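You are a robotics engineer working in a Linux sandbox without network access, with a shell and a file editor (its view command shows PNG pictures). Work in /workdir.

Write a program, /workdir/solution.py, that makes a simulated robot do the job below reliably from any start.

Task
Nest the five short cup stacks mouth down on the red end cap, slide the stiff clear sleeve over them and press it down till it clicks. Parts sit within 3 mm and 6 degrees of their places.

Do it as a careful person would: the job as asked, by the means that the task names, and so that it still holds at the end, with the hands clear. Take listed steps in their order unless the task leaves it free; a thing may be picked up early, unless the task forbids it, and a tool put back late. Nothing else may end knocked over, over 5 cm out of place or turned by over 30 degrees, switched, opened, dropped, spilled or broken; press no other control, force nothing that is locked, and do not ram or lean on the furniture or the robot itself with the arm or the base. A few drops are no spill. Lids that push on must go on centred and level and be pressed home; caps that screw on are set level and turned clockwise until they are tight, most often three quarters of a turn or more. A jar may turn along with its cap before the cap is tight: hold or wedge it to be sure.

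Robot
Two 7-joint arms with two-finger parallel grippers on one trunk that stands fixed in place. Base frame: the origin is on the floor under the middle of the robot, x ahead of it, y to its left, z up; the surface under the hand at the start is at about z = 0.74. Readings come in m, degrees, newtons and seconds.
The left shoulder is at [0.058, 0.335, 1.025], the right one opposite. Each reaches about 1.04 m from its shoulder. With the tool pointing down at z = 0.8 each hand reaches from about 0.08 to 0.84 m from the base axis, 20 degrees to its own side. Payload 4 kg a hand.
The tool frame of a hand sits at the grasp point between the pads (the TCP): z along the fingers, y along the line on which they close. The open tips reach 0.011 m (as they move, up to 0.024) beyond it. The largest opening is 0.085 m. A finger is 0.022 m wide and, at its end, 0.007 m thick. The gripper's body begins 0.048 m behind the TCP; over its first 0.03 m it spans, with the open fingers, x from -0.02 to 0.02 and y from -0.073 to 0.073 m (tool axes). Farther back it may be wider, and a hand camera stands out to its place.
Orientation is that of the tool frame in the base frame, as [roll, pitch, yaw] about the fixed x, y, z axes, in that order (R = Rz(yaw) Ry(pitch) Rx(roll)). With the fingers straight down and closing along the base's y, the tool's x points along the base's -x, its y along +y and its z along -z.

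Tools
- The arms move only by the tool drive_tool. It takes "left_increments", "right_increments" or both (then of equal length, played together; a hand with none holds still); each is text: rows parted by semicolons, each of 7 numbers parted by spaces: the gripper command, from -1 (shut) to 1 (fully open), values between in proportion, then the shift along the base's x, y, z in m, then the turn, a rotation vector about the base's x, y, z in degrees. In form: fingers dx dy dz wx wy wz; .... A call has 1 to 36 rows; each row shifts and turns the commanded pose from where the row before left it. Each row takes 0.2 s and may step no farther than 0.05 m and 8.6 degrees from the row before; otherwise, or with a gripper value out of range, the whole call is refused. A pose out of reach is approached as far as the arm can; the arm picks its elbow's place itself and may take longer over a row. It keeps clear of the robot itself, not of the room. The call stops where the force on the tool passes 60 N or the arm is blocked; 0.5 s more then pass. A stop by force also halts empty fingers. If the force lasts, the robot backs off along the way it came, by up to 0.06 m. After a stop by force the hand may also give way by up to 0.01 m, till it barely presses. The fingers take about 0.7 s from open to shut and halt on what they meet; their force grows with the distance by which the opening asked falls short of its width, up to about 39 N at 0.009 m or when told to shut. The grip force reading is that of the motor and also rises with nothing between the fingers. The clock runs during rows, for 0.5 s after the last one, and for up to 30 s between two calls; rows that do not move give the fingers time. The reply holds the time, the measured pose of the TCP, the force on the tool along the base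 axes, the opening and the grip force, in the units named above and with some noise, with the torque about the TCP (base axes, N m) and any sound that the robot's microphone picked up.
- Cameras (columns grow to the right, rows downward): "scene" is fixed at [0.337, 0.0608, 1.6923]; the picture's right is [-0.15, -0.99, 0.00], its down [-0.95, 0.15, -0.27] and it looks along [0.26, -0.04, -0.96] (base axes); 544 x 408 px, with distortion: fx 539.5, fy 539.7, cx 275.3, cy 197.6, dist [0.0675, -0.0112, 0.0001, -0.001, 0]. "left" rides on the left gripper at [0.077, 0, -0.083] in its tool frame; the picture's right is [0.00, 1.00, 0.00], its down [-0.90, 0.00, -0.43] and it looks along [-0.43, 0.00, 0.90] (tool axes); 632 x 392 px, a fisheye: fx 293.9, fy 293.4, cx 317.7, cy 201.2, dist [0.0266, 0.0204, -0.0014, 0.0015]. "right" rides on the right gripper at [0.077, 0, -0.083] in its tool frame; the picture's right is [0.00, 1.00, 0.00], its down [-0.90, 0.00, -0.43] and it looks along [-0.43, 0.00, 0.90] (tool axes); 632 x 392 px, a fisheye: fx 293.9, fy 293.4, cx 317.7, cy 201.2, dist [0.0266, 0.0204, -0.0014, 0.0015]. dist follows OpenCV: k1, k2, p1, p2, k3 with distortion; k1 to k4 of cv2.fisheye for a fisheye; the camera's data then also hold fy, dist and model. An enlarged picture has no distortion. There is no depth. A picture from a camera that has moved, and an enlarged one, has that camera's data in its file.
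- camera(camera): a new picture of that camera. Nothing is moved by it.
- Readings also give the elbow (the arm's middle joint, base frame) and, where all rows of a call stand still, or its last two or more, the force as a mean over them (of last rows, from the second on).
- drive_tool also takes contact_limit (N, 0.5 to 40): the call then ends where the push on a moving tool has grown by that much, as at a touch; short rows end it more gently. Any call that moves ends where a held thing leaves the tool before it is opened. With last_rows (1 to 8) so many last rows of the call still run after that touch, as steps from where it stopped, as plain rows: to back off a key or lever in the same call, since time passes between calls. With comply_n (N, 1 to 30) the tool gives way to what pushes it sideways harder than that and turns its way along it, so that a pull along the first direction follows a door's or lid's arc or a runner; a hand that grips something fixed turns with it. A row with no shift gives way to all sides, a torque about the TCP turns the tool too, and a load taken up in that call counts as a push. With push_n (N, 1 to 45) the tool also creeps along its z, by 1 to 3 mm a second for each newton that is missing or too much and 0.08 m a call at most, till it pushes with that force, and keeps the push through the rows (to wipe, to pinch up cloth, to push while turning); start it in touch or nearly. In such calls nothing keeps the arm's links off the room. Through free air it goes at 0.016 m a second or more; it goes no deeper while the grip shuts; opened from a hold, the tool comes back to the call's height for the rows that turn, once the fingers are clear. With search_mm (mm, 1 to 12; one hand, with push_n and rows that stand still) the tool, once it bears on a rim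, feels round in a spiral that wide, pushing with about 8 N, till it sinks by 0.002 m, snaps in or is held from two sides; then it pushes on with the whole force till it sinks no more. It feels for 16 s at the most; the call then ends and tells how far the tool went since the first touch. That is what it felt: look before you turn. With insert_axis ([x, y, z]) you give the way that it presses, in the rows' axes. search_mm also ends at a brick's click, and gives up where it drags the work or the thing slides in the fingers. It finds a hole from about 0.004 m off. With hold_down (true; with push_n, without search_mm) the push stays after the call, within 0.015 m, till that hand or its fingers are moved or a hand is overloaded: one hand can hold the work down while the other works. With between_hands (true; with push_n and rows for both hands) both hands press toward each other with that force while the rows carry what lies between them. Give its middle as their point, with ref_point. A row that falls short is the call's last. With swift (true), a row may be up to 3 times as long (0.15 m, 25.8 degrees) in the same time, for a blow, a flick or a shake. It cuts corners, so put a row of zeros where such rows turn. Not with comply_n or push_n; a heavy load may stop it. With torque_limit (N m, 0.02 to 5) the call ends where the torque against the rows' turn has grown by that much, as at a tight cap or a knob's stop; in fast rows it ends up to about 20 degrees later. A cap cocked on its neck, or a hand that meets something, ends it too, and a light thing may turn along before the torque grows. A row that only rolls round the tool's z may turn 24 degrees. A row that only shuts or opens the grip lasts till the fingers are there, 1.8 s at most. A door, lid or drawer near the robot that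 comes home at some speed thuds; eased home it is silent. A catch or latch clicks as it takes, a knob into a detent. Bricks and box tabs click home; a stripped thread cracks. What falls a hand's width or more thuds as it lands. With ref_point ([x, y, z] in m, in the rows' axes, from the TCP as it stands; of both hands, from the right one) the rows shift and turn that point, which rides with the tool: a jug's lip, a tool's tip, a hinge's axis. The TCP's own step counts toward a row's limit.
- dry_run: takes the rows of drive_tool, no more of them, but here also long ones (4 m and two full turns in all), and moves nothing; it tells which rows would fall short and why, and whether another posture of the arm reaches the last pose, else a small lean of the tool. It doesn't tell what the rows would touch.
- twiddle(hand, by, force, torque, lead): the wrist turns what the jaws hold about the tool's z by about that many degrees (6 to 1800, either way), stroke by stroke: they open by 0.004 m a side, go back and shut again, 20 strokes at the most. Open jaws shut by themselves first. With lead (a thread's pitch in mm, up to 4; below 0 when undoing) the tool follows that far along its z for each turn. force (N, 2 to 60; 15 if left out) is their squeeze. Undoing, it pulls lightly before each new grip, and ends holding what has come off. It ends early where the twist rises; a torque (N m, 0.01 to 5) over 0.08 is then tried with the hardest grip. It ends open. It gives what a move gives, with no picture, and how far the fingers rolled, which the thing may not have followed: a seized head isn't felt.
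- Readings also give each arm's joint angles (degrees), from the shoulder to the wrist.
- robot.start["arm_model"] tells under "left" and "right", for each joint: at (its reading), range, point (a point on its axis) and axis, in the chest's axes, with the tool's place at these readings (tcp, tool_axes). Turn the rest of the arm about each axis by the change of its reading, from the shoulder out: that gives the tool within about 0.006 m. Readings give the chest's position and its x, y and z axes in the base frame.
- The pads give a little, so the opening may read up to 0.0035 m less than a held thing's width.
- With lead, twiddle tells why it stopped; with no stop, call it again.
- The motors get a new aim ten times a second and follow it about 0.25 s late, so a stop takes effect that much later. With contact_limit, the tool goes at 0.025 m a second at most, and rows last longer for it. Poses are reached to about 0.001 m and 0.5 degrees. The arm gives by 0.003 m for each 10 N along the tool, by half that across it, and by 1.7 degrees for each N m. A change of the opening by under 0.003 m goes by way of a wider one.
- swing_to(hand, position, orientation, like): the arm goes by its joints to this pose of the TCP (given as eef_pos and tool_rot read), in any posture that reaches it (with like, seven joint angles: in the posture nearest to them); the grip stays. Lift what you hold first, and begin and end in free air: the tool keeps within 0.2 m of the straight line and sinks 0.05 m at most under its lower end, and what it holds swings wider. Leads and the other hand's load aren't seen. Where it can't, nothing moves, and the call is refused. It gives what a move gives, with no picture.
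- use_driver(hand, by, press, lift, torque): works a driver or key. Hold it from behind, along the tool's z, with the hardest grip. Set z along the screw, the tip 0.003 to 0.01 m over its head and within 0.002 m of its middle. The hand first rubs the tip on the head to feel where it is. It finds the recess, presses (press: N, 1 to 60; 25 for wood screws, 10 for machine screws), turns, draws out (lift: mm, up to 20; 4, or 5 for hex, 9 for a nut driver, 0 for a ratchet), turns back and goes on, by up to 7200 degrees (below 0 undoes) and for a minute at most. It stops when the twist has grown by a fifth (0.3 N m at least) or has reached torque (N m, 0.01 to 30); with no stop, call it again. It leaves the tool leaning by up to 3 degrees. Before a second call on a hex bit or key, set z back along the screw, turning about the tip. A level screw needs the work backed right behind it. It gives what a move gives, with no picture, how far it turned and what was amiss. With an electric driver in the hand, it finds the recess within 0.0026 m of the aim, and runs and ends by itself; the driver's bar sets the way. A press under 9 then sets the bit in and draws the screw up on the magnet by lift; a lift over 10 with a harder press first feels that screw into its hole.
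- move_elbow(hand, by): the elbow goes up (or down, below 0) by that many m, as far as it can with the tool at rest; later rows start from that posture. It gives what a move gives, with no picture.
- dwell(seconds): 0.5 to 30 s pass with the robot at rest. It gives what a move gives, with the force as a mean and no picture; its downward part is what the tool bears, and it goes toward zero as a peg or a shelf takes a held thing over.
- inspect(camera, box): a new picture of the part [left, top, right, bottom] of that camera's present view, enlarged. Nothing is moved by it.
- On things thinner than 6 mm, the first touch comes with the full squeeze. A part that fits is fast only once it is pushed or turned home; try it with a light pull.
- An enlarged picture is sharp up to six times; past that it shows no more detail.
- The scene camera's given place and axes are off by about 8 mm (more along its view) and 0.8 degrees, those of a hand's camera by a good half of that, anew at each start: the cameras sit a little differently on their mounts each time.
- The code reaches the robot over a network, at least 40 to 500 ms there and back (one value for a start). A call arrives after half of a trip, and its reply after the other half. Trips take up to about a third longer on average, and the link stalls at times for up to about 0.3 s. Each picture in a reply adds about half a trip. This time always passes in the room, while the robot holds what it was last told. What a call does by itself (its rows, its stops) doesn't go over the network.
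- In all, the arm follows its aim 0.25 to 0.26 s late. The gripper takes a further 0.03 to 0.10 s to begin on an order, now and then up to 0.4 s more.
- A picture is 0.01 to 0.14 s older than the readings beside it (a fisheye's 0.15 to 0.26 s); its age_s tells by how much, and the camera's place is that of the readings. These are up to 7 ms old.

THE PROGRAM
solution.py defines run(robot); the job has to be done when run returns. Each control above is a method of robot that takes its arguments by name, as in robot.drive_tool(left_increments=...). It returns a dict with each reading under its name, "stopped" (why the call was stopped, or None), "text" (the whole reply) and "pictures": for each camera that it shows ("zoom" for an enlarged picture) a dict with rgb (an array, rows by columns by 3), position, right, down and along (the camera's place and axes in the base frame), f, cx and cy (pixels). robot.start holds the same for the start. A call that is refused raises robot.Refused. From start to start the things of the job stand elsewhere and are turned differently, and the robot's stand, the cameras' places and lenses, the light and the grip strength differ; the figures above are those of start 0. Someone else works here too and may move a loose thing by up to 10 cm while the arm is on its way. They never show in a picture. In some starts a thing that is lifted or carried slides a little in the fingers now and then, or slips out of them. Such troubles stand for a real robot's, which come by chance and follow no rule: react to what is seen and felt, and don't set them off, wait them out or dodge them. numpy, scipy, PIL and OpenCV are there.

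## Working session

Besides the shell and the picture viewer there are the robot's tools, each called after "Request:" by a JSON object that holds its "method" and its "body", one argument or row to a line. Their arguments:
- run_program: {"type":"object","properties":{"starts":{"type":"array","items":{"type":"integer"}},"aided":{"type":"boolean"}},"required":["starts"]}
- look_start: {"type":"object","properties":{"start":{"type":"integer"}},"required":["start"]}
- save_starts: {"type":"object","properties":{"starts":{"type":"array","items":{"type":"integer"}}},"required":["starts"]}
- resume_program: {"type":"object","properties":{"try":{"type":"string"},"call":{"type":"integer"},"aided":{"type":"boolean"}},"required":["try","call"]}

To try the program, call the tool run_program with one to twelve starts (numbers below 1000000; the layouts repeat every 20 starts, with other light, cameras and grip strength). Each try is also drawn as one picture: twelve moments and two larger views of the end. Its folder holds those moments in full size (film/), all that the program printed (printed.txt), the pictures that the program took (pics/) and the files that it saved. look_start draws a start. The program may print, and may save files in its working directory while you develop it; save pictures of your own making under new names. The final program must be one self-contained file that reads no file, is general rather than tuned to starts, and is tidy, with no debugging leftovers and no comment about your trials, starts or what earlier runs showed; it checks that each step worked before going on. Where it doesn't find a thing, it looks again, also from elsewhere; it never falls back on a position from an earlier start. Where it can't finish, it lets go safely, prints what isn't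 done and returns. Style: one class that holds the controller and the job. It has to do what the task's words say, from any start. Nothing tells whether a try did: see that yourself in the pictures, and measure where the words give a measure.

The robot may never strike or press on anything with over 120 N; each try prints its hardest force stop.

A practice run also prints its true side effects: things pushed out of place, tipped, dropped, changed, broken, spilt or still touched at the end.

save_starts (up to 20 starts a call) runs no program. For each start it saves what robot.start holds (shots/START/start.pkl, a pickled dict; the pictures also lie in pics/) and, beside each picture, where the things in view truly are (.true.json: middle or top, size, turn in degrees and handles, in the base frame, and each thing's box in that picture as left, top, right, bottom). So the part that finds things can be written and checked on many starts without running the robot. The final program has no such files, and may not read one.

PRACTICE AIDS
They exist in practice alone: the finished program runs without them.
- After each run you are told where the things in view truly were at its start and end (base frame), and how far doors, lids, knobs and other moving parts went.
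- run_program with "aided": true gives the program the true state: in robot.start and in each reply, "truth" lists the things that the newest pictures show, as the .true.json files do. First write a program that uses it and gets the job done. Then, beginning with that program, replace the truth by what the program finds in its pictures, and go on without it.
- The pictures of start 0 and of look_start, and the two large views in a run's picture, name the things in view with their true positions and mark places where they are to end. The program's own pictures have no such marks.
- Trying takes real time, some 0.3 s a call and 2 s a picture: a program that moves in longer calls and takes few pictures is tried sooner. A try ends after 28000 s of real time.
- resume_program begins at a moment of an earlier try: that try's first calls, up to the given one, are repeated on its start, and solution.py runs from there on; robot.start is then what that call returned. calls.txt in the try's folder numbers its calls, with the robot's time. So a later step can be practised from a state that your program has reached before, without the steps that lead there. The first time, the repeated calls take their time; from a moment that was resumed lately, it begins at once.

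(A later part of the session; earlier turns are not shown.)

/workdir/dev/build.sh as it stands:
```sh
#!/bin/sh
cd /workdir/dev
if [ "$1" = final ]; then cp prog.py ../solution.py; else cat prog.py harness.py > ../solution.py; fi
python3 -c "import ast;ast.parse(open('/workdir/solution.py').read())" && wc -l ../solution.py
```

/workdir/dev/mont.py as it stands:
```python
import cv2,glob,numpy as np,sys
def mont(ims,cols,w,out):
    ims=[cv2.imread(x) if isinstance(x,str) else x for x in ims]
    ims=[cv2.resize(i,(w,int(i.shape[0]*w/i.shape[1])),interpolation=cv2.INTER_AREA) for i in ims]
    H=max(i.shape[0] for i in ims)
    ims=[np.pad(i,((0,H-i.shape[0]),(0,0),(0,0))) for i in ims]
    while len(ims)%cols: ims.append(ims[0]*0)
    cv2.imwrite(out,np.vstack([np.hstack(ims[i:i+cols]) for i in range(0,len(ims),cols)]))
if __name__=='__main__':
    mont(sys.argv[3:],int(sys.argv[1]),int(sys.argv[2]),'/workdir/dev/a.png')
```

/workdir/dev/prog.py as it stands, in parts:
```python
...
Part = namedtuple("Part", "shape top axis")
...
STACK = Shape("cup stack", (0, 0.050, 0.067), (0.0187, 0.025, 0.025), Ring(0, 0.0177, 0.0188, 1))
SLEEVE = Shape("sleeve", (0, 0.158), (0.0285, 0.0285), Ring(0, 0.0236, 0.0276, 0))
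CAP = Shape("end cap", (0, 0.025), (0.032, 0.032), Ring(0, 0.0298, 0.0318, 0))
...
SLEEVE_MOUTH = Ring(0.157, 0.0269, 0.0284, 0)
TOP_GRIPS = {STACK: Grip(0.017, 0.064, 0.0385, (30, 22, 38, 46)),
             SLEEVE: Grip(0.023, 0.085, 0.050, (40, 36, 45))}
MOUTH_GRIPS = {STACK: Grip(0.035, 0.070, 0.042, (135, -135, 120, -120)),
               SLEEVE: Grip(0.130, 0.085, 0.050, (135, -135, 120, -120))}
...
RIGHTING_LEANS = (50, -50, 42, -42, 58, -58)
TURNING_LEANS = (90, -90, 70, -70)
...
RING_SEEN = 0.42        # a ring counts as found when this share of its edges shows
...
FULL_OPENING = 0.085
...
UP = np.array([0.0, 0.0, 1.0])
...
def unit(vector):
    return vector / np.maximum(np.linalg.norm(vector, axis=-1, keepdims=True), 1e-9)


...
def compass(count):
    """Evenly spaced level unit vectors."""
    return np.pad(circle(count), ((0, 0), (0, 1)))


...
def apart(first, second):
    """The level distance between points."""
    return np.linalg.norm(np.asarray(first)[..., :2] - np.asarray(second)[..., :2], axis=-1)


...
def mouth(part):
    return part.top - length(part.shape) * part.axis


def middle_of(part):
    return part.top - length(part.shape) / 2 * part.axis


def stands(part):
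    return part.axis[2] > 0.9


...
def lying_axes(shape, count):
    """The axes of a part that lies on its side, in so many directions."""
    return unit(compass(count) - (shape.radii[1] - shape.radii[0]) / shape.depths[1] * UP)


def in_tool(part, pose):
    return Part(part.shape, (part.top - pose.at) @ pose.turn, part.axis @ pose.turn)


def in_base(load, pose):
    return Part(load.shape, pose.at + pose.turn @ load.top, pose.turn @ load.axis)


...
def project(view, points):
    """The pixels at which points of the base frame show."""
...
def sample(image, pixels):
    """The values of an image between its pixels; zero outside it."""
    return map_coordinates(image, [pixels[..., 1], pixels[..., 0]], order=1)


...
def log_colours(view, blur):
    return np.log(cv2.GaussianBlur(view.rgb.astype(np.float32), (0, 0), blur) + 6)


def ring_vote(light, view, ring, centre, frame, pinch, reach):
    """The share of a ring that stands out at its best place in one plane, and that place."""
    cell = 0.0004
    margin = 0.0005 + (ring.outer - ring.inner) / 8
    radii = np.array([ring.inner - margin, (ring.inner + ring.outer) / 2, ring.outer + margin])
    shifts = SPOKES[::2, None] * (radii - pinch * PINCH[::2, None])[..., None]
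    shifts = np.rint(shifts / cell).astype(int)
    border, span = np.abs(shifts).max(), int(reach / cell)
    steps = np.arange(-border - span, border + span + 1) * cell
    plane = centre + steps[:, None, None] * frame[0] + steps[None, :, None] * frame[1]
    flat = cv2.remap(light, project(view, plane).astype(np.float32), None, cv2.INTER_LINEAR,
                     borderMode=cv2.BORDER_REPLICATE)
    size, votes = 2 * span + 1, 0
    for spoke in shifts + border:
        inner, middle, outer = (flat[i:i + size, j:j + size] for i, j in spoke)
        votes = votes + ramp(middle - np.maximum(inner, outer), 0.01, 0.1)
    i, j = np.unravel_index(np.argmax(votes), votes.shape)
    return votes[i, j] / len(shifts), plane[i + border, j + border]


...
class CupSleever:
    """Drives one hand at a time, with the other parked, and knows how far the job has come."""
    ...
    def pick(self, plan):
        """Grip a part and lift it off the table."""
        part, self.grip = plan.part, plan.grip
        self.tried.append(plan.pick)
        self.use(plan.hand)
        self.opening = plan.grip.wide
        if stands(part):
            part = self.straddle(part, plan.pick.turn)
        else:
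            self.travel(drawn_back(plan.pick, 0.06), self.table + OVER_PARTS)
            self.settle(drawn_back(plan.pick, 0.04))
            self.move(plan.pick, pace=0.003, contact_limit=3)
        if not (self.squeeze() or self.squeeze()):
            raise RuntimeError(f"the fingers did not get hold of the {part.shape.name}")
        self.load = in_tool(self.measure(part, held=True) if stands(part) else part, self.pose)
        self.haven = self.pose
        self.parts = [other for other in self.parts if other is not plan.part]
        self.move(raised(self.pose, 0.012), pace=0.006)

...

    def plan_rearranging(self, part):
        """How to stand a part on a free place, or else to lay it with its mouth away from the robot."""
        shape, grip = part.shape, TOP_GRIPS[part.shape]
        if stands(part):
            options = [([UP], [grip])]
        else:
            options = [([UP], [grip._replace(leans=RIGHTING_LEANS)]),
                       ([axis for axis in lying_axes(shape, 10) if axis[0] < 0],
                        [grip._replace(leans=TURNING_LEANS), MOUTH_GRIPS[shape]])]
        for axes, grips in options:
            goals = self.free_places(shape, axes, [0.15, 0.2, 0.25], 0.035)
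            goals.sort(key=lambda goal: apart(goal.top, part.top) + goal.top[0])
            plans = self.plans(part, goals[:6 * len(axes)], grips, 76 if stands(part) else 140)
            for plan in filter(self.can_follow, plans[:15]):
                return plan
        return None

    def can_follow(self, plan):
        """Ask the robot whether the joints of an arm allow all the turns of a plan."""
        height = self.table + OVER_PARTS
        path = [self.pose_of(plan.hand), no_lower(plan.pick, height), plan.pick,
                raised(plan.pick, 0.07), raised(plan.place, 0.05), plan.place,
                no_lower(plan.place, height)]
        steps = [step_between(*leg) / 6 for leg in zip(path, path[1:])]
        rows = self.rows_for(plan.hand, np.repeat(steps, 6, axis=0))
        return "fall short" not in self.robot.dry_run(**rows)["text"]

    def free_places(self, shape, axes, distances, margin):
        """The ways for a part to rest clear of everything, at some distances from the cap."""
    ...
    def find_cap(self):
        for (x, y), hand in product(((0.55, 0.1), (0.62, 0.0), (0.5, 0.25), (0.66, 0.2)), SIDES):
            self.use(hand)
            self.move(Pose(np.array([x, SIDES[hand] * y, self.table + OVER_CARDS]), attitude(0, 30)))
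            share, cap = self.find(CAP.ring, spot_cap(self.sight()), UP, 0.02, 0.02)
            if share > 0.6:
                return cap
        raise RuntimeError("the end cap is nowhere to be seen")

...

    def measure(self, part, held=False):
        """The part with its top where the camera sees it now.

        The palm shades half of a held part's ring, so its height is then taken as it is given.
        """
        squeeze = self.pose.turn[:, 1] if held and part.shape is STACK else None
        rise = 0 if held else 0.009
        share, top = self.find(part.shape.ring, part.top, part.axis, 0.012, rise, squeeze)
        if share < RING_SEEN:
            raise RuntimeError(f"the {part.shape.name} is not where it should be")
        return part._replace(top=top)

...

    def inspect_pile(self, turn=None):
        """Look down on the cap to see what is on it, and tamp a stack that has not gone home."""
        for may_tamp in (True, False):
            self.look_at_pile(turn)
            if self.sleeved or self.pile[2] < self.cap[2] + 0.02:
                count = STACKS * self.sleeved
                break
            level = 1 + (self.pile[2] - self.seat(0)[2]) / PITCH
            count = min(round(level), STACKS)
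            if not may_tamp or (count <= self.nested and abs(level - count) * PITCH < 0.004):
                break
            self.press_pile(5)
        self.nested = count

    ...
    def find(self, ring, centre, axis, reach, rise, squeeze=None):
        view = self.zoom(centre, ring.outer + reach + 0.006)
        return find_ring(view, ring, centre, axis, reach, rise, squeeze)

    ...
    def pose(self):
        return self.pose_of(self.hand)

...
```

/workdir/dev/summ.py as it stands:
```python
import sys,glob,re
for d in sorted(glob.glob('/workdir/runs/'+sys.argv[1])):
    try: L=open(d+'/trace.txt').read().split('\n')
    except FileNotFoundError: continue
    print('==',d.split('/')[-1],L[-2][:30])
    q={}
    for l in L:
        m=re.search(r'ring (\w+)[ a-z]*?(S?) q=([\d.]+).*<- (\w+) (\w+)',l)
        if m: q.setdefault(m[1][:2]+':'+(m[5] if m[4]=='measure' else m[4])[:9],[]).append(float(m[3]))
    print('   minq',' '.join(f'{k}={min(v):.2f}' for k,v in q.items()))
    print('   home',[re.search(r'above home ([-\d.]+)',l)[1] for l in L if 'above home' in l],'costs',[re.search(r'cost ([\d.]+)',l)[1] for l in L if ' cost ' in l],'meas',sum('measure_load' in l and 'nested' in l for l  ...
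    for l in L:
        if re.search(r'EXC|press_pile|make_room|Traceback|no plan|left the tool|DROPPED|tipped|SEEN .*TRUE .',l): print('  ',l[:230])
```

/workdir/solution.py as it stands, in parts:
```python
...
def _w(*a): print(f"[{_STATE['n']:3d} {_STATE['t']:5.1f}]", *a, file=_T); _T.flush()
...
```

View /workdir/dev/a.png

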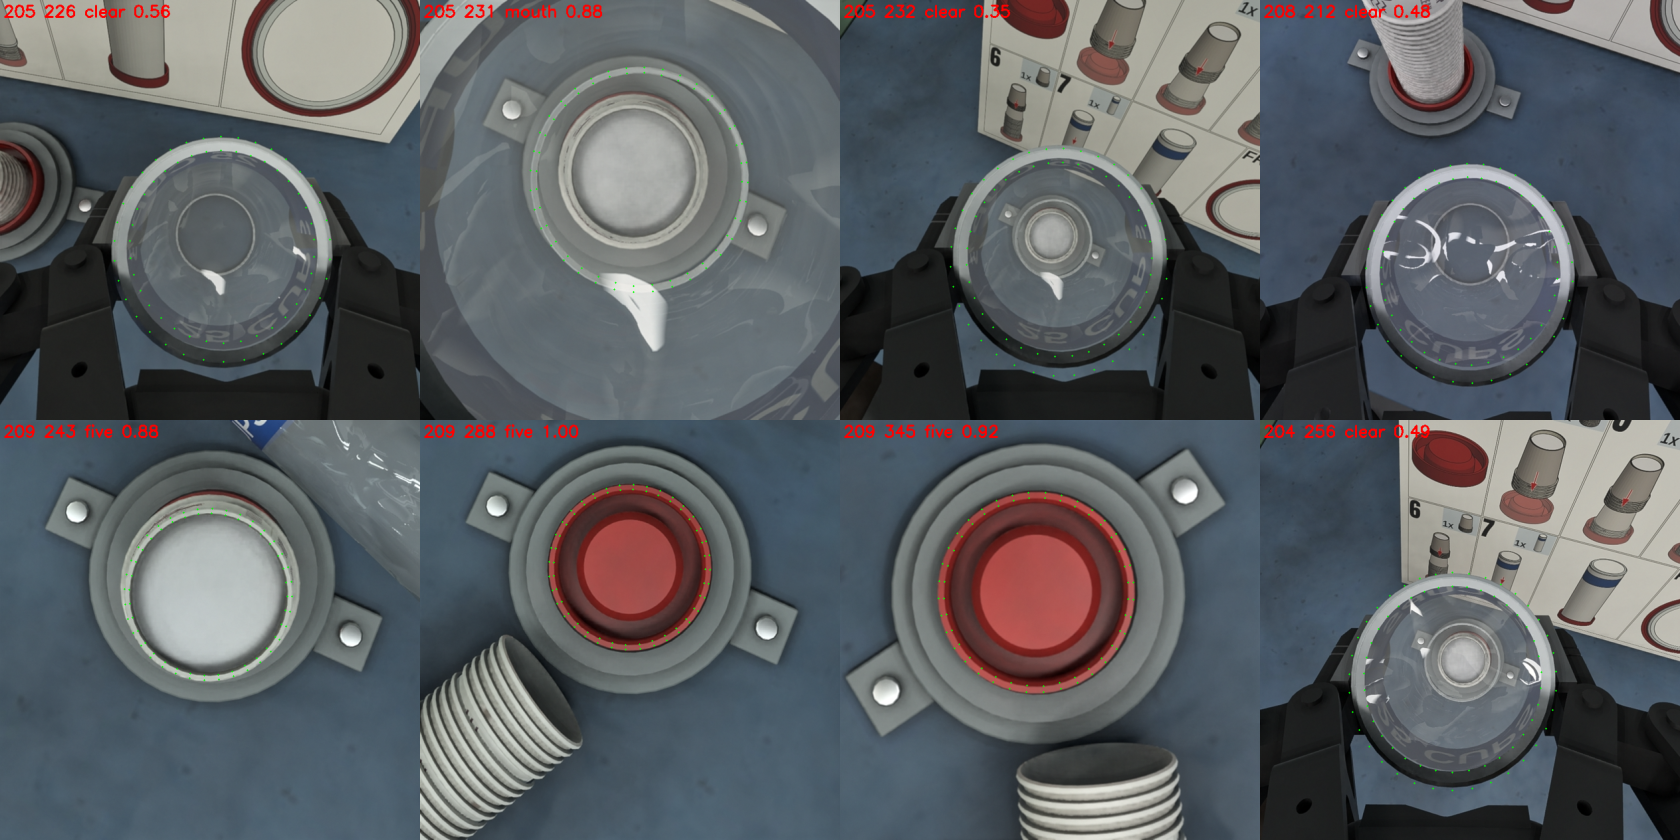

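```bash
cd /workdir/dev; cp prog.py prog_v3.py; python3 - <<'E'
s=open('prog.py').read()
def part(t,a,b): return t[t.index(a):t.index(b)]
def rep(a,b):
    global s
    assert s.count(a)==1,(s.count(a),a); s=s.replace(a,b)
rep('''def ring_vote(''','''def shows_red(view, centre):
    """Whether the picture is red round a point."""
    red, green, _ = np.moveaxis(log_colours(view, 1.2), -1, 0)
    return np.median(sample(red - green, project(view, centre + 0.008 * compass(16)))) > 0.4


def ring_vote(''')
rep('''            if share > 0.6:
                self.pile, self.sleeved''','''            if share > 0.6 and shows_red(view, middle) == (shape is CAP):
                self.pile, self.sleeved''')
rep('''        self.load = in_tool(self.measure(part, held=True) if stands(part) else part, self.pose)
        self.haven = self.pose
''','''        self.load, self.haven = in_tool(part, self.pose), self.pose
''')
rep(part(s,"    def measure(self, part, held=False):","    def inspect_pile("),'''    def measure(self, part):
        """A standing part with its top where the camera sees it now."""
        share, top = self.find(part.shape.ring, part.top, part.axis, 0.012, 0.009)
        if share < RING_SEEN:
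            raise RuntimeError(f"the {part.shape.name} is not where it should be")
        return part._replace(top=top)

    def measure_load(self):
        """See how the load sits in the fingers; the sleeve's mouth shows through its clear top.

        The palm shades half of the ring on the top, so that ring is not used to tell a height.
        """
        shape, top, axis = in_base(self.load, self.pose)
        rim_share, squeeze = 0, self.pose.turn[:, 1] if shape is STACK else None
        if shape is SLEEVE:
            guess = top - SLEEVE_MOUTH.depth * axis
            rim_share, rim = self.find(SLEEVE_MOUTH, guess, axis, 0.018, 0.012)
            top = top + (rim_share > RING_SEEN) * ((rim - guess) @ axis) * axis
        share, seen = self.find(shape.ring, top, axis, 0.012, 0, squeeze)
        if max(share, rim_share) < RING_SEEN:
            raise RuntimeError(f"the {shape.name} is not where it should be in the fingers")
        top = seen if share > RING_SEEN else top
        axis = unit(top - rim) if rim_share > RING_SEEN else axis
        self.load = in_tool(Part(shape, top, axis), self.pose)

''')
rep(part(s,"    def plan_rearranging(self, part):","    def can_follow("),'''    def plan_rearranging(self, part):
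        """How to stand a part on a free place, or else to lay it where that will be easier."""
        shape, grip = part.shape, TOP_GRIPS[part.shape]
        if stands(part):
            options = [([UP], [grip])]
        else:
            laying_grips = [grip._replace(leans=TURNING_LEANS), MOUTH_GRIPS[shape]]
            options = [([UP], [grip._replace(leans=RIGHTING_LEANS)]),
                       ([axis for axis in lying_axes(shape, 10) if axis[0] < 0], laying_grips)]
            if apart(middle_of(part), self.cap) < 0.14 and abs(part.axis[2]) < 0.9:
                options.append(([part.axis], laying_grips))
        for axes, grips in options:
            goals = self.free_places(shape, axes, [0.15, 0.2, 0.25], 0.035)
            goals = [goal for goal in goals if self.spares_pile(part, goal)]
            goals.sort(key=lambda goal: apart(middle_of(goal), middle_of(part)) + goal.top[0])
            plans = self.plans(part, goals[:6 * len(axes)], grips, 76 if stands(part) else 140)
            for plan in filter(self.can_follow, plans[:15]):
                return plan
        return None

    def spares_pile(self, part, goal):
        """Whether a part goes straight to a goal without coming over the pile."""
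        points = np.linspace(*(np.linspace(end.top, mouth(end), 9) for end in (part, goal)), 20)
        distances = apart(points, self.cap)
        return not self.nested or distances.min() > min(distances[0].min() - 0.003, 0.07)

''')
open('prog.py','w').write(s)
E
cat > exp_slip.py <<'E'

import random as _random
_dr = CupSleever.drive; _pk = CupSleever.pick; _SL = {'n': 0, 't': None, 'sleeve': 0}
def _pick(self, plan):
    _SL['t'] = None; _pk(self, plan)
    rnd = _SL.setdefault('rnd', _random.Random(int(self.robot.start['left_eef_pos'][0] * 1e4) + SEED))
    sl = plan.part.shape is SLEEVE
    p = (P_SLEEVE if not _SL['sleeve'] else 0.1) if sl else P_STACK * (_SL['n'] < 2)
    if rnd.random() < p:
        _SL['t'] = self.readings['time'] + rnd.uniform(*WHEN); _SL['n'] += not sl; _SL['sleeve'] += sl
def _drive(self, steps, **options):
    if self.load and _SL['t'] and not self.sleeved:
        k = max(0, int((_SL['t'] - self.readings['time'] - 0.2) / 0.2))
        if k < min(len(steps), 33):
            f = lambda w: 2 * w / FULL_OPENING - 1
            rows = [(f(self.opening if i < k else self.grip.wide), *(steps[i] if i <= k and i < len(steps) else np.zeros(6))) for i in range(k + 3)]
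            self.readings = self.robot.drive_tool(**{self.hand + '_increments': '; '.join(' '.join(f'{v:.5f}' for v in r) for r in rows)}, **options)
            m = mouth(in_base(self.load, self.pose))
            _w('   DROPPED', self.load.shape.name, 'on', self.nested, f'from cap {apart(m, self.cap) * 1e3:.0f} height {(m[2] - self.table) * 1e3:.0f}'); self.opening = self.grip.wide; self.load = None; _SL['t'] = None
            raise RuntimeError('dropped on purpose')
    return _dr(self, steps, **options)
CupSleever.pick = _pick; CupSleever.drive = _drive
_wk = CupSleever.work; _PR = {'best': -1, 'n': 0}
def _work(self):
    if self.nested > _PR['best']: _PR.update(best=self.nested, n=0)
    _PR['n'] += 1
    if _PR['n'] > 6: raise KeyError('no progress')
    return _wk(self)
CupSleever.work = _work
SEED, P_SLEEVE, P_STACK, WHEN = 0, 0.9, 0.3, (2.5, 5.5)
E
./build.sh; cat exp_slip.py >> ../solution.py
```

```text
1334 ../solution.py
```

Request:
{"method": "run_program", "body": {
  "starts": [12,13,14,15,16,17,18,19],
  "aided": true
}}

```text
start 12: the program ran to its end; ended at 768 s after 408 calls; force stops 0; side effects: none; picture: runs/017_start12/film.png
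truly, at the start (base frame, m): five-cup stack middle [0.569, 0.14, 0.773], turned 156.0 degrees; five-cup stack middle [0.634, 0.315, 0.773], turned 15.0 degrees; five-cup stack middle [0.709, 0.123, 0.773], turned 62.0 degrees; five-cup stack middle [0.718, 0.307, 0.773], turned -120.0 degrees; five-cup stack middle [0.625, -0.153, 0.773], turned -93.0 degrees; stiff clear sleeve middle [0.727, -0.314, 0.819], turned 18.0 degrees; red scrap tray middle [0.435, 0.49, 0.751], turned -90.0 degrees; red sleeve end cap middle [0.72, -0.015, 0.756], turned -90.0 degrees; brass cone nut middle [0.435, 0.61, 0.861], turned -90.0 degrees; nylon pilot cone middle [0.435, 0.61, 0.835], turned -90.0 degrees; blue hose plug middle [0.545, -0.557, 0.748], turned -180.0 degrees; red hose plug middle [0.465, -0.562, 0.748], turned -180.0 degrees; new curling die middle [0.435, 0.61, 0.81], turned -90.0 degrees; yellow hose plug middle [0.385, -0.552, 0.748], turned -180.0 degrees
truly, at the end (base frame, m): five-cup stack middle [0.721, -0.016, 0.827], turned 150.0 degrees; five-cup stack middle [0.721, -0.016, 0.869], turned -14.0 degrees; five-cup stack middle [0.721, -0.015, 0.785], turned 51.0 degrees; five-cup stack middle [0.721, -0.016, 0.848], turned -157.0 degrees; five-cup stack middle [0.721, -0.015, 0.806], turned -76.0 degrees; stiff clear sleeve middle [0.72, -0.015, 0.831], turned 136.0 degrees; red scrap tray middle [0.435, 0.49, 0.751], turned -90.0 degrees; yellow hose plug middle [0.385, -0.552, 0.748], turned -180.0 degrees; red hose plug middle [0.465, -0.562, 0.748], turned -180.0 degrees; blue hose plug middle [0.545, -0.557, 0.748], turned -180.0 degrees; curling punch leaflet middle [0.703, 0.65, 0.873], turned -90.0 degrees
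Setback: dropped on purpose.
Setback: the cup stack slipped out of the fingers.
Setback: dropped on purpose.
Done: five stacks are nested on the cap and the sleeve has clicked home.

start 13: the program ran to its end; ended at 1150 s after 445 calls; force stops 0; side effects: none; picture: runs/017_start13/film.png
truly, at the start (base frame, m): five-cup stack middle [0.518, 0.038, 0.773], turned -22.0 degrees; five-cup stack middle [0.654, 0.191, 0.773], turned -160.0 degrees; five-cup stack middle [0.652, 0.023, 0.773], turned 133.0 degrees; five-cup stack middle [0.691, 0.106, 0.773], turned 17.0 degrees; five-cup stack middle [0.583, -0.182, 0.773], turned -56.0 degrees; stiff clear sleeve middle [0.675, -0.349, 0.819], turned 38.0 degrees; red scrap tray middle [0.385, 0.39, 0.751], turned -90.0 degrees; red sleeve end cap middle [0.67, -0.115, 0.756], turned -90.0 degrees; brass cone nut middle [0.385, 0.51, 0.861], turned -90.0 degrees
truly, at the end (base frame, m): five-cup stack middle [0.67, -0.114, 0.827], turned -23.0 degrees; five-cup stack middle [0.67, -0.114, 0.869], turned -175.0 degrees; five-cup stack middle [0.67, -0.114, 0.806], turned 119.0 degrees; five-cup stack middle [0.67, -0.114, 0.848], turned 13.0 degrees; five-cup stack middle [0.67, -0.114, 0.785], turned -53.0 degrees; stiff clear sleeve middle [0.594, -0.563, 0.768], turned 65.0 degrees; brass cone nut middle [0.385, 0.51, 0.861], turned -90.0 degrees; nylon pilot cone middle [0.385, 0.51, 0.835], turned -90.0 degrees; new curling die middle [0.385, 0.51, 0.81], turned -90.0 degrees; red scrap tray middle [0.385, 0.39, 0.751], turned -90.0 degrees; curling punch leaflet middle [0.653, 0.55, 0.873], turned -90.0 degrees; worn curling die middle [0.385, 0.615, 0.748], turned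 -78.0 degrees; red hose plug middle [0.415, -0.662, 0.748], turned -180.0 degrees; blue hose plug middle [0.495, -0.657, 0.748], turned -180.0 degrees; yellow hose plug middle [0.335, -0.652, 0.748], turned -180.0 degrees
Setback: dropped on purpose.
Setback: dropped on purpose.
Setback: dropped on purpose.
Setback: a sleeve is missing.
Setback: a sleeve is missing.
Setback: a sleeve is missing.
Setback: a sleeve is missing.
Setback: a sleeve is missing.
Setback: a sleeve is missing.
CRASH ); c.run()
                                   ~~~~~^^
  File "solution.py", line 616, in run
    if self.work():
       ~~~~~~~~~^^
  File "solution.py", line 1361, in _work
    if _PR['n'] > 6: raise KeyError('no progress')
                     ^^^^^^^^^^^^^^^^^^^^^^^^^^^^^
KeyError: 'no progress'

start 14: the program ran to its end; ended at 583 s after 272 calls; force stops 0; side effects: none; picture: runs/017_start14/film.png
truly, at the start (base frame, m): five-cup stack middle [0.544, -0.025, 0.773], turned -8.0 degrees; five-cup stack middle [0.62, 0.139, 0.773], turned -22.0 degrees; five-cup stack middle [0.64, -0.052, 0.773], turned -98.0 degrees; five-cup stack middle [0.743, 0.249, 0.773], turned -6.0 degrees; five-cup stack middle [0.597, -0.159, 0.773], turned 42.0 degrees; stiff clear sleeve middle [0.739, -0.241, 0.819], turned 95.0 degrees; red scrap tray middle [0.435, 0.44, 0.751], turned -90.0 degrees; red sleeve end cap middle [0.72, -0.065, 0.756], turned -90.0 degrees; brass cone nut middle [0.435, 0.56, 0.861], turned -90.0 degrees; nylon pilot cone middle [0.435, 0.56, 0.835], turned -90.0 degrees
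truly, at the end (base frame, m): five-cup stack middle [0.72, -0.064, 0.827], turned -23.0 degrees; five-cup stack middle [0.721, -0.064, 0.848], turned -32.0 degrees; five-cup stack middle [0.72, -0.064, 0.785], turned -88.0 degrees; five-cup stack middle [0.721, -0.064, 0.869], turned -24.0 degrees; five-cup stack middle [0.72, -0.065, 0.806], turned 45.0 degrees; stiff clear sleeve middle [0.72, -0.065, 0.831], turned 110.0 degrees; red scrap tray middle [0.435, 0.44, 0.751], turned -90.0 degrees; yellow hose plug middle [0.385, -0.602, 0.748], turned -180.0 degrees; red hose plug middle [0.465, -0.612, 0.748], turned -180.0 degrees; blue hose plug middle [0.545, -0.607, 0.748], turned -180.0 degrees; curling punch leaflet middle [0.703, 0.6, 0.873], turned -90.0 degrees
Setback: dropped on purpose.
Setback: dropped on purpose.
Done: five stacks are nested on the cap and the sleeve has clicked home.

start 15: the program ran to its end; ended at 412 s after 252 calls; force stops 0; side effects: none; picture: runs/017_start15/film.png
truly, at the start (base frame, m): five-cup stack middle [0.582, 0.335, 0.773], turned -95.0 degrees; five-cup stack middle [0.665, 0.421, 0.773], turned 169.0 degrees; five-cup stack middle [0.619, 0.227, 0.773], turned -43.0 degrees; five-cup stack middle [0.727, 0.314, 0.773], turned -83.0 degrees; five-cup stack middle [0.558, 0.115, 0.773], turned 170.0 degrees; stiff clear sleeve middle [0.578, 0.026, 0.819], turned 43.0 degrees; red scrap tray middle [0.435, 0.59, 0.751], turned -90.0 degrees; brass cone nut middle [0.435, 0.71, 0.861], turned -90.0 degrees; nylon pilot cone middle [0.435, 0.71, 0.835], turned -90.0 degrees; new curling die middle [0.435, 0.71, 0.81], turned -90.0 degrees; red sleeve end cap middle [0.72, 0.085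, 0.756], turned -90.0 degrees; curling punch leaflet middle [0.703, 0.75, 0.873], turned -90.0 degrees
truly, at the end (base frame, m): five-cup stack middle [0.721, 0.086, 0.848], turned -116.0 degrees; five-cup stack middle [0.721, 0.086, 0.869], turned 116.0 degrees; five-cup stack middle [0.721, 0.086, 0.806], turned -57.0 degrees; five-cup stack middle [0.721, 0.086, 0.827], turned -109.0 degrees; five-cup stack middle [0.72, 0.085, 0.785], turned -170.0 degrees; stiff clear sleeve middle [0.72, 0.086, 0.831], turned 54.0 degrees; brass cone nut middle [0.435, 0.71, 0.861], turned -90.0 degrees; red hose plug middle [0.465, -0.462, 0.748], turned -180.0 degrees; yellow hose plug middle [0.385, -0.452, 0.748], turned -180.0 degrees; nylon pilot cone middle [0.435, 0.71, 0.835], turned -90.0 degrees; blue hose plug middle [0.545, -0.457, 0.748], turned -180.0 degrees; red scrap tray middle [0.435, 0.59, 0.751], turned -90.0 degrees; new curling die middle [0.435, 0.71, 0.81], turned -90.0 degrees
Setback: dropped on purpose.
Done: five stacks are nested on the cap and the sleeve has clicked home.

start 16: the program ran to its end; ended at 836 s after 367 calls; force stops 0; side effects: none; picture: runs/017_start16/film.png
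truly, at the start (base frame, m): five-cup stack middle [0.565, 0.171, 0.773], turned -84.0 degrees; five-cup stack middle [0.641, 0.27, 0.773], turned -10.0 degrees; five-cup stack middle [0.651, 0.154, 0.773], turned -67.0 degrees; five-cup stack middle [0.749, 0.26, 0.773], turned 147.0 degrees; five-cup stack middle [0.552, 0.089, 0.773], turned -14.0 degrees; stiff clear sleeve middle [0.619, -0.117, 0.819], turned 107.0 degrees; red sleeve end cap middle [0.67, 0.035, 0.756], turned -90.0 degrees; red scrap tray middle [0.385, 0.54, 0.751], turned -90.0 degrees; brass cone nut middle [0.385, 0.66, 0.861], turned -90.0 degrees; nylon pilot cone middle [0.385, 0.66, 0.835], turned -90.0 degrees; new curling die middle [0.385, 0.66, 0.81], turned -90.0 degrees; sleeving leaflet middle [0.844, -0.016, 0.873], turned -95.0 degrees
truly, at the end (base frame, m): five-cup stack middle [0.669, 0.036, 0.827], turned -106.0 degrees; five-cup stack middle [0.669, 0.036, 0.848], turned -39.0 degrees; five-cup stack middle [0.669, 0.036, 0.785], turned -76.0 degrees; five-cup stack middle [0.669, 0.036, 0.869], turned 134.0 degrees; five-cup stack middle [0.669, 0.036, 0.806], turned -23.0 degrees; stiff clear sleeve middle [0.67, 0.035, 0.831], turned -154.0 degrees; red hose plug middle [0.415, -0.512, 0.748], turned -180.0 degrees; blue hose plug middle [0.495, -0.507, 0.748], turned -180.0 degrees; red scrap tray middle [0.385, 0.54, 0.751], turned -90.0 degrees; yellow hose plug middle [0.335, -0.502, 0.748], turned -180.0 degrees; curling punch leaflet middle [0.654, 0.7, 0.873], turned -90.0 degrees
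Setback: a cup stack is no longer where it was.
Setback: dropped on purpose.
Done: five stacks are nested on the cap and the sleeve has clicked home.

start 17: the program ran to its end; ended at 617 s after 317 calls; force stops 0; side effects: none; picture: runs/017_start17/film.png
truly, at the start (base frame, m): five-cup stack middle [0.585, 0.225, 0.773], turned 145.0 degrees; five-cup stack middle [0.715, 0.279, 0.773], turned 56.0 degrees; five-cup stack middle [0.721, 0.153, 0.773], turned 72.0 degrees; five-cup stack middle [0.718, 0.378, 0.773], turned -4.0 degrees; five-cup stack middle [0.639, 0.061, 0.773], turned 71.0 degrees; stiff clear sleeve middle [0.648, -0.111, 0.819], turned -14.0 degrees; red sleeve end cap middle [0.72, 0.035, 0.756], turned -90.0 degrees; red scrap tray middle [0.435, 0.54, 0.751], turned -90.0 degrees; sleeving leaflet middle [0.924, 0.035, 0.873], turned -90.0 degrees
truly, at the end (base frame, m): five-cup stack middle [0.72, 0.034, 0.827], turned 134.0 degrees; five-cup stack middle [0.72, 0.034, 0.848], turned 21.0 degrees; five-cup stack middle [0.72, 0.035, 0.806], turned 66.0 degrees; five-cup stack middle [0.72, 0.034, 0.869], turned -61.0 degrees; five-cup stack middle [0.72, 0.035, 0.785], turned 72.0 degrees; stiff clear sleeve middle [0.72, 0.035, 0.831], turned -122.0 degrees; red hose plug middle [0.465, -0.512, 0.748], turned -180.0 degrees; yellow hose plug middle [0.385, -0.502, 0.748], turned -180.0 degrees; red scrap tray middle [0.435, 0.54, 0.751], turned -90.0 degrees; blue hose plug middle [0.545, -0.507, 0.748], turned -180.0 degrees; curling punch leaflet middle [0.704, 0.7, 0.873], turned -90.0 degrees
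Setback: dropped on purpose.
Setback: dropped on purpose.
Done: five stacks are nested on the cap and the sleeve has clicked home.

start 18: the program ran to its end; ended at 1207 s after 470 calls; force stops 0; side effects: none; picture: runs/017_start18/film.png
truly, at the start (base frame, m): five-cup stack middle [0.73, 0.268, 0.773], turned -156.0 degrees; five-cup stack middle [0.572, 0.254, 0.773], turned 11.0 degrees; five-cup stack middle [0.648, 0.15, 0.773], turned 128.0 degrees; five-cup stack middle [0.79, 0.352, 0.773], turned -139.0 degrees; five-cup stack middle [0.636, -0.033, 0.773], turned -85.0 degrees; stiff clear sleeve middle [0.655, -0.115, 0.819], turned 90.0 degrees; red scrap tray middle [0.435, 0.54, 0.751], turned -90.0 degrees; brass cone nut middle [0.435, 0.66, 0.861], turned -90.0 degrees; red sleeve end cap middle [0.72, 0.035, 0.756], turned -90.0 degrees; nylon pilot cone middle [0.435, 0.66, 0.835], turned -90.0 degrees; new curling die middle [0.435, 0.66, 0.81], turned -90.0 degrees
truly, at the end (base frame, m): five-cup stack middle [0.719, 0.035, 0.827], turned -171.0 degrees; five-cup stack middle [0.719, 0.035, 0.848], turned 1.0 degrees; five-cup stack middle [0.719, 0.035, 0.806], turned 121.0 degrees; five-cup stack middle [0.719, 0.035, 0.869], turned 174.0 degrees; five-cup stack middle [0.72, 0.035, 0.785], turned -63.0 degrees; stiff clear sleeve middle [0.777, -0.032, 0.768], turned 166.0 degrees; brass cone nut middle [0.435, 0.66, 0.861], turned -90.0 degrees; nylon pilot cone middle [0.435, 0.66, 0.835], turned -90.0 degrees; new curling die middle [0.435, 0.66, 0.81], turned -90.0 degrees; yellow hose plug middle [0.385, -0.502, 0.748], turned -180.0 degrees; red hose plug middle [0.465, -0.512, 0.748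], turned -180.0 degrees; red scrap tray middle [0.435, 0.54, 0.751], turned -90.0 degrees; blue hose plug middle [0.545, -0.507, 0.748], turned -180.0 degrees; curling punch leaflet middle [0.704, 0.7, 0.873], turned -90.0 degrees; worn curling die middle [0.435, 0.765, 0.748], turned -78.0 degrees
Setback: dropped on purpose.
Setback: dropped on purpose.
Setback: dropped on purpose.
No part is within reach.
No part is within reach.
No part is within reach.
No part is within reach.
No part is within reach.
No part is within reach.
CRASH ); c.run()
                                   ~~~~~^^
  File "solution.py", line 616, in run
    if self.work():
       ~~~~~~~~~^^
  File "solution.py", line 1361, in _work
    if _PR['n'] > 6: raise KeyError('no progress')
                     ^^^^^^^^^^^^^^^^^^^^^^^^^^^^^
KeyError: 'no progress'

start 19: the program ran to its end; ended at 876 s after 411 calls; force stops 0; side effects: none; picture: runs/017_start19/film.png
truly, at the start (base frame, m): five-cup stack middle [0.582, 0.132, 0.773], turned -133.0 degrees; five-cup stack middle [0.69, 0.093, 0.773], turned 34.0 degrees; five-cup stack middle [0.74, -0.009, 0.773], turned -170.0 degrees; five-cup stack middle [0.68, 0.198, 0.773], turned -96.0 degrees; five-cup stack middle [0.591, -0.095, 0.773], turned -151.0 degrees; stiff clear sleeve middle [0.712, -0.361, 0.819], turned 120.0 degrees; red scrap tray middle [0.435, 0.39, 0.751], turned -90.0 degrees; brass cone nut middle [0.435, 0.51, 0.861], turned -90.0 degrees; nylon pilot cone middle [0.435, 0.51, 0.835], turned -90.0 degrees; red sleeve end cap middle [0.72, -0.115, 0.756], turned -90.0 degrees; new curling die middle [0.435, 0.51, 0.81], turned -90.0 degrees; curling punch leaflet middle [0.704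, 0.55, 0.873], turned -90.0 degrees; sleeving leaflet middle [0.907, -0.093, 0.873], turned -92.0 degrees
truly, at the end (base frame, m): five-cup stack middle [0.718, -0.116, 0.848], turned -147.0 degrees; five-cup stack middle [0.718, -0.116, 0.827], turned 19.0 degrees; five-cup stack middle [0.719, -0.115, 0.785], turned -176.0 degrees; five-cup stack middle [0.718, -0.116, 0.869], turned -124.0 degrees; five-cup stack middle [0.718, -0.116, 0.806], turned -154.0 degrees; stiff clear sleeve middle [0.79, -0.11, 0.768], turned 178.0 degrees; brass cone nut middle [0.435, 0.51, 0.861], turned -90.0 degrees; nylon pilot cone middle [0.435, 0.51, 0.835], turned -90.0 degrees; new curling die middle [0.435, 0.51, 0.81], turned -90.0 degrees; red scrap tray middle [0.435, 0.39, 0.751], turned -90.0 degrees; worn curling die middle [0.435, 0.615, 0.748], turned -78.0 degrees; curling punch leaflet middle [0.704, 0.55, 0.873], turned -90.0 degrees; yellow hose plug middle [0.385, -0.652, 0.748], turned -180.0 degrees; red hose plug middle [0.465, -0.662, 0.748], turned -180.0 degrees; blue hose plug middle [0.545, -0.657, 0.748], turned -180.0 degrees
Setback: dropped on purpose.
Setback: dropped on purpose.
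Setback: a sleeve is missing.
Setback: a sleeve is missing.
Setback: a sleeve is missing.
Setback: a sleeve is missing.
Setback: a sleeve is missing.
Setback: a sleeve is missing.
CRASH ); c.run()
                                   ~~~~~^^
  File "solution.py", line 616, in run
    if self.work():
       ~~~~~~~~~^^
  File "solution.py", line 1361, in _work
    if _PR['n'] > 6: raise KeyError('no progress')
                     ^^^^^^^^^^^^^^^^^^^^^^^^^^^^^
KeyError: 'no progress'
```

```bash
cd /workdir; python3 dev/summ.py '017*' | grep -v "minq\|on purpose\|no plan\|home\|Traceback\|no progress" | cut -c1-200 | awk '{k=$3 $4 $5 $6; if (k!=p1 && k!=p2) print; p2=p1; p1=k}'; grep -h "cand sleeve" runs/017_start19/trace.txt | tail -8;  grep -h "cand sleeve" runs/017_start13/trace.txt | tail -8; python3 dev/mont.py 4 480 $(for s in 13 18 19; do ls runs/017_start$s/film/11_*; done) $(ls runs/017_start13/film/0[5-8]*)
```

```text
== 017_start12 [408 768.1] cpu 167.615245318
   [ 87 151.0]    DROPPED cup stack on 1 from cap 88 height 94
   [144 261.9]    ! None stopped in row 6 (left hand): the held thing left the tool; the comman [0.6514, 0.0772, 0.7993] [-0.2, 0.2, -0.5]
   [144 261.9]    EXC RuntimeError('the cup stack slipped out of the fingers')
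   [257 450.8]    DROPPED sleeve on 5 from cap 67 height 177
   [290 508.2]    SEEN s[ 751 -180  766]@-74/0.0 n=1 TRUE s[0.751, -0.18, 0.768]/90
   [292 537.6]    tipped [ 2.7 -9.6  0. ] -> [ 578.4 -252.3  766.4] [-3.1 -9.5  0. ] grip 0.023 z [ 2.5  0.7 -9.7] [  0.   0. -10.] x [-2.7  9.6  0. ] [3.1 9.5 0. ]
   [335 615.5]    SEEN s[ 600 -173  766]@-109/0.0 n=1 TRUE s[0.6, -0.174, 0.768]/90
   [338 648.1]    tipped [-3.2 -9.5  0. ] -> [577.7  31.  895.9] [ 0.  0. 10.] grip 0.023 z [ 1.7  5.  -8.5] [ 6.9  4.9 -5.3] x [-2.7 -8.  -5.3] [4.3 3.1 8.5]
== 017_start13 [445 1149.8] cpu 408.935815457
   [ 68 147.4]    DROPPED cup stack on 0 from cap 0 height 38
   [ 75 159.9] press_pile right nested 0
   [186 394.4]    DROPPED cup stack on 4 from cap 113 height 37
   [246 523.5]    DROPPED sleeve on 5 from cap 89 height 178
   [280 599.8]    SEEN  n=0 TRUE s[0.594, -0.563, 0.768]/90
   [280 599.8]    EXC RuntimeError('a sleeve is missing')
== 017_start14 [272 582.3] cpu 74.300701514
   [ 65 142.9]    DROPPED cup stack on 0 from cap 1 height 40
   [ 73 158.3] press_pile right nested 0
   [107 244.2]    DROPPED cup stack on 1 from cap 112 height 93
== 017_start15 [252 411.7] cpu 59.323506722
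== 017_start16 [367 835.9] cpu 170.746768548
   [102 208.7]    EXC RuntimeError('a cup stack is no longer where it was')
   [215 442.1]    DROPPED sleeve on 5 from cap 113 height 178
   [249 519.2]    SEEN s[ 668 -144  767]@-65/0.0 n=1 TRUE s[0.668, -0.144, 0.768]/90
   [251 553.6]    tipped [ 4.2 -9.1  0. ] -> [527.3 -51.7 767.3] [-3.1  9.5  0. ] grip 0.023 z [ 2.3  1.1 -9.7] [  0.  -0. -10.] x [ 4.2 -9.1 -0. ] [-3.1  9.5 -0. ]
   [294 654.9]    SEEN s[ 560 -125  767]@107/0.0 n=1 TRUE s[0.559, -0.126, 0.768]/90
   [296 689.3]    tipped [-3.   9.5  0. ] -> [526.7  81.3 896.8] [ 0.  0. 10.] grip 0.023 z [ 1.9 -6.1 -7.7] [ 5.7  5.1 -6.4] x [-2.3  7.3 -6.4] [4.8 4.3 7.7]
== 017_start17 [317 617.0] cpu 113.2204918060
   [ 65 122.4]    DROPPED cup stack on 0 from cap 1 height 39
   [ 73 138.3] press_pile left nested 0
   [214 387.6]    DROPPED sleeve on 5 from cap 25 height 178
   [247 458.4]    SEEN s[629 -78 767]@-99/0.0 n=1 TRUE s[0.629, -0.078, 0.768]/90
   [249 488.8]    tipped [-1.6 -9.9  0. ] -> [577.2  81.1 896.6] [ 0.  0. 10.] grip 0.023 z [ 0.9  5.2 -8.5] [ 6.6  5.3 -5.3] x [-1.4 -8.4 -5.3] [4.1 3.3 8.5]
== 017_start18 [470 1206.9] cpu 438.603097453
   [ 60 127.0]    ! None stopped in row 4 (left hand): the held thing left the tool; the comman [0.6372, -0.0333, 0.7897] [-0.6, 0.7, 0.5]
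   [ 84 168.3]    ! None stopped in row 4 (left hand): the held thing left the tool; the comman [0.6476, 0.1499, 0.7891] [0.1, -0.1, 1.5]
   [ 89 176.9]    DROPPED cup stack on 1 from cap 1 height 95
   [ 95 189.5] press_pile left nested 1
   [127 272.8]    ! None stopped in row 4 (left hand): the held thing left the tool; the comman [0.7305, 0.2681, 0.7879] [-0.4, -0.6, 0.0]
   [180 369.2]    DROPPED cup stack on 4 from cap 88 height 155
   [212 434.4]    SEEN c[533 128 761]@-57/-0.1 n=2 TRUE f[0.532, 0.127, 0.763]/98
   [214 466.1]    tipped [ 5.4 -8.3 -1.3] -> [573.2 237.2 805.6] [ 0.  0. 10.] grip 0.017 z [-3.4  5.3 -7.8] [ 5.7  6.3 -5.3] x [ 4.2 -6.5 -6.3] [3.5 3.9 8.5]
   [287 612.8]    DROPPED sleeve on 5 from cap 91 height 177
   [320 684.9]    SEEN s[772 -30 767]@82/0.0 n=1 TRUE s[0.777, -0.032, 0.768]/90
   [350 785.0]    SEEN s[771 -31 767]@83/0.0 n=1 TRUE s[0.777, -0.032, 0.768]/90
   [379 874.3]    SEEN s[771 -31 767]@91/0.0 n=1 TRUE s[0.777, -0.032, 0.768]/90
   [409 967.9]    SEEN s[772 -31 767]@83/0.0 n=1 TRUE s[0.777, -0.032, 0.768]/90
== 017_start19 [411 876.4] cpu 344.543015174
   [ 90 147.8]    DROPPED cup stack on 1 from cap 1 height 93
   [ 96 158.3] press_pile right nested 1
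   [214 361.4]    DROPPED sleeve on 5 from cap 89 height 178
   [247 420.9]    SEEN  n=0 TRUE s[0.79, -0.11, 0.768]/90
   [247 420.9]    EXC RuntimeError('a sleeve is missing')
[408 841.1]    cand sleeve 0.14 [638. 348. 898.] [0. 0. 1.]
[408 841.1]    cand sleeve 0.13 [1037.  122.  898.] [0. 0. 1.]
[408 841.1]    cand sleeve 0.12 [526. 241. 898.] [0. 0. 1.]
[408 841.1]    cand sleeve 0.13 [ 997. -334.  898.] [0. 0. 1.]
[408 841.1]    cand sleeve 0.26 [785. -29. 768.] [-0.  1.  0.]
[408 841.1]    cand sleeve 0.15 [839. -37. 768.] [ 0. -1.  0.]
[408 841.1]    cand sleeve 0.11 [ 719. -190.  768.] [-0.9 -0.4  0. ]
[408 841.1]    cand sleeve 0.13 [ 805. -275.  768.] [-1.  0.  0.]
[442 1112.8]    cand sleeve 0.15 [996. 118. 897.] [0. 0. 1.]
[442 1112.8]    cand sleeve 0.16 [1003. -276.  897.] [0. 0. 1.]
[442 1112.8]    cand sleeve 0.14 [995. 173. 897.] [0. 0. 1.]
[442 1112.8]    cand sleeve 0.16 [586. 350. 897.] [0. 0. 1.]
[442 1112.8]    cand sleeve 0.19 [ 678. -536.  767.] [1.  0.1 0. ]
[442 1112.8]    cand sleeve 0.20 [ 630. -538.  767.] [-1. -0.  0.]
[442 1112.8]    cand sleeve 0.15 [777. -50. 767.] [-0. -1.  0.]
[442 1112.8]    cand sleeve 0.15 [ 780. -314.  767.] [ 0. -1.  0.]
```

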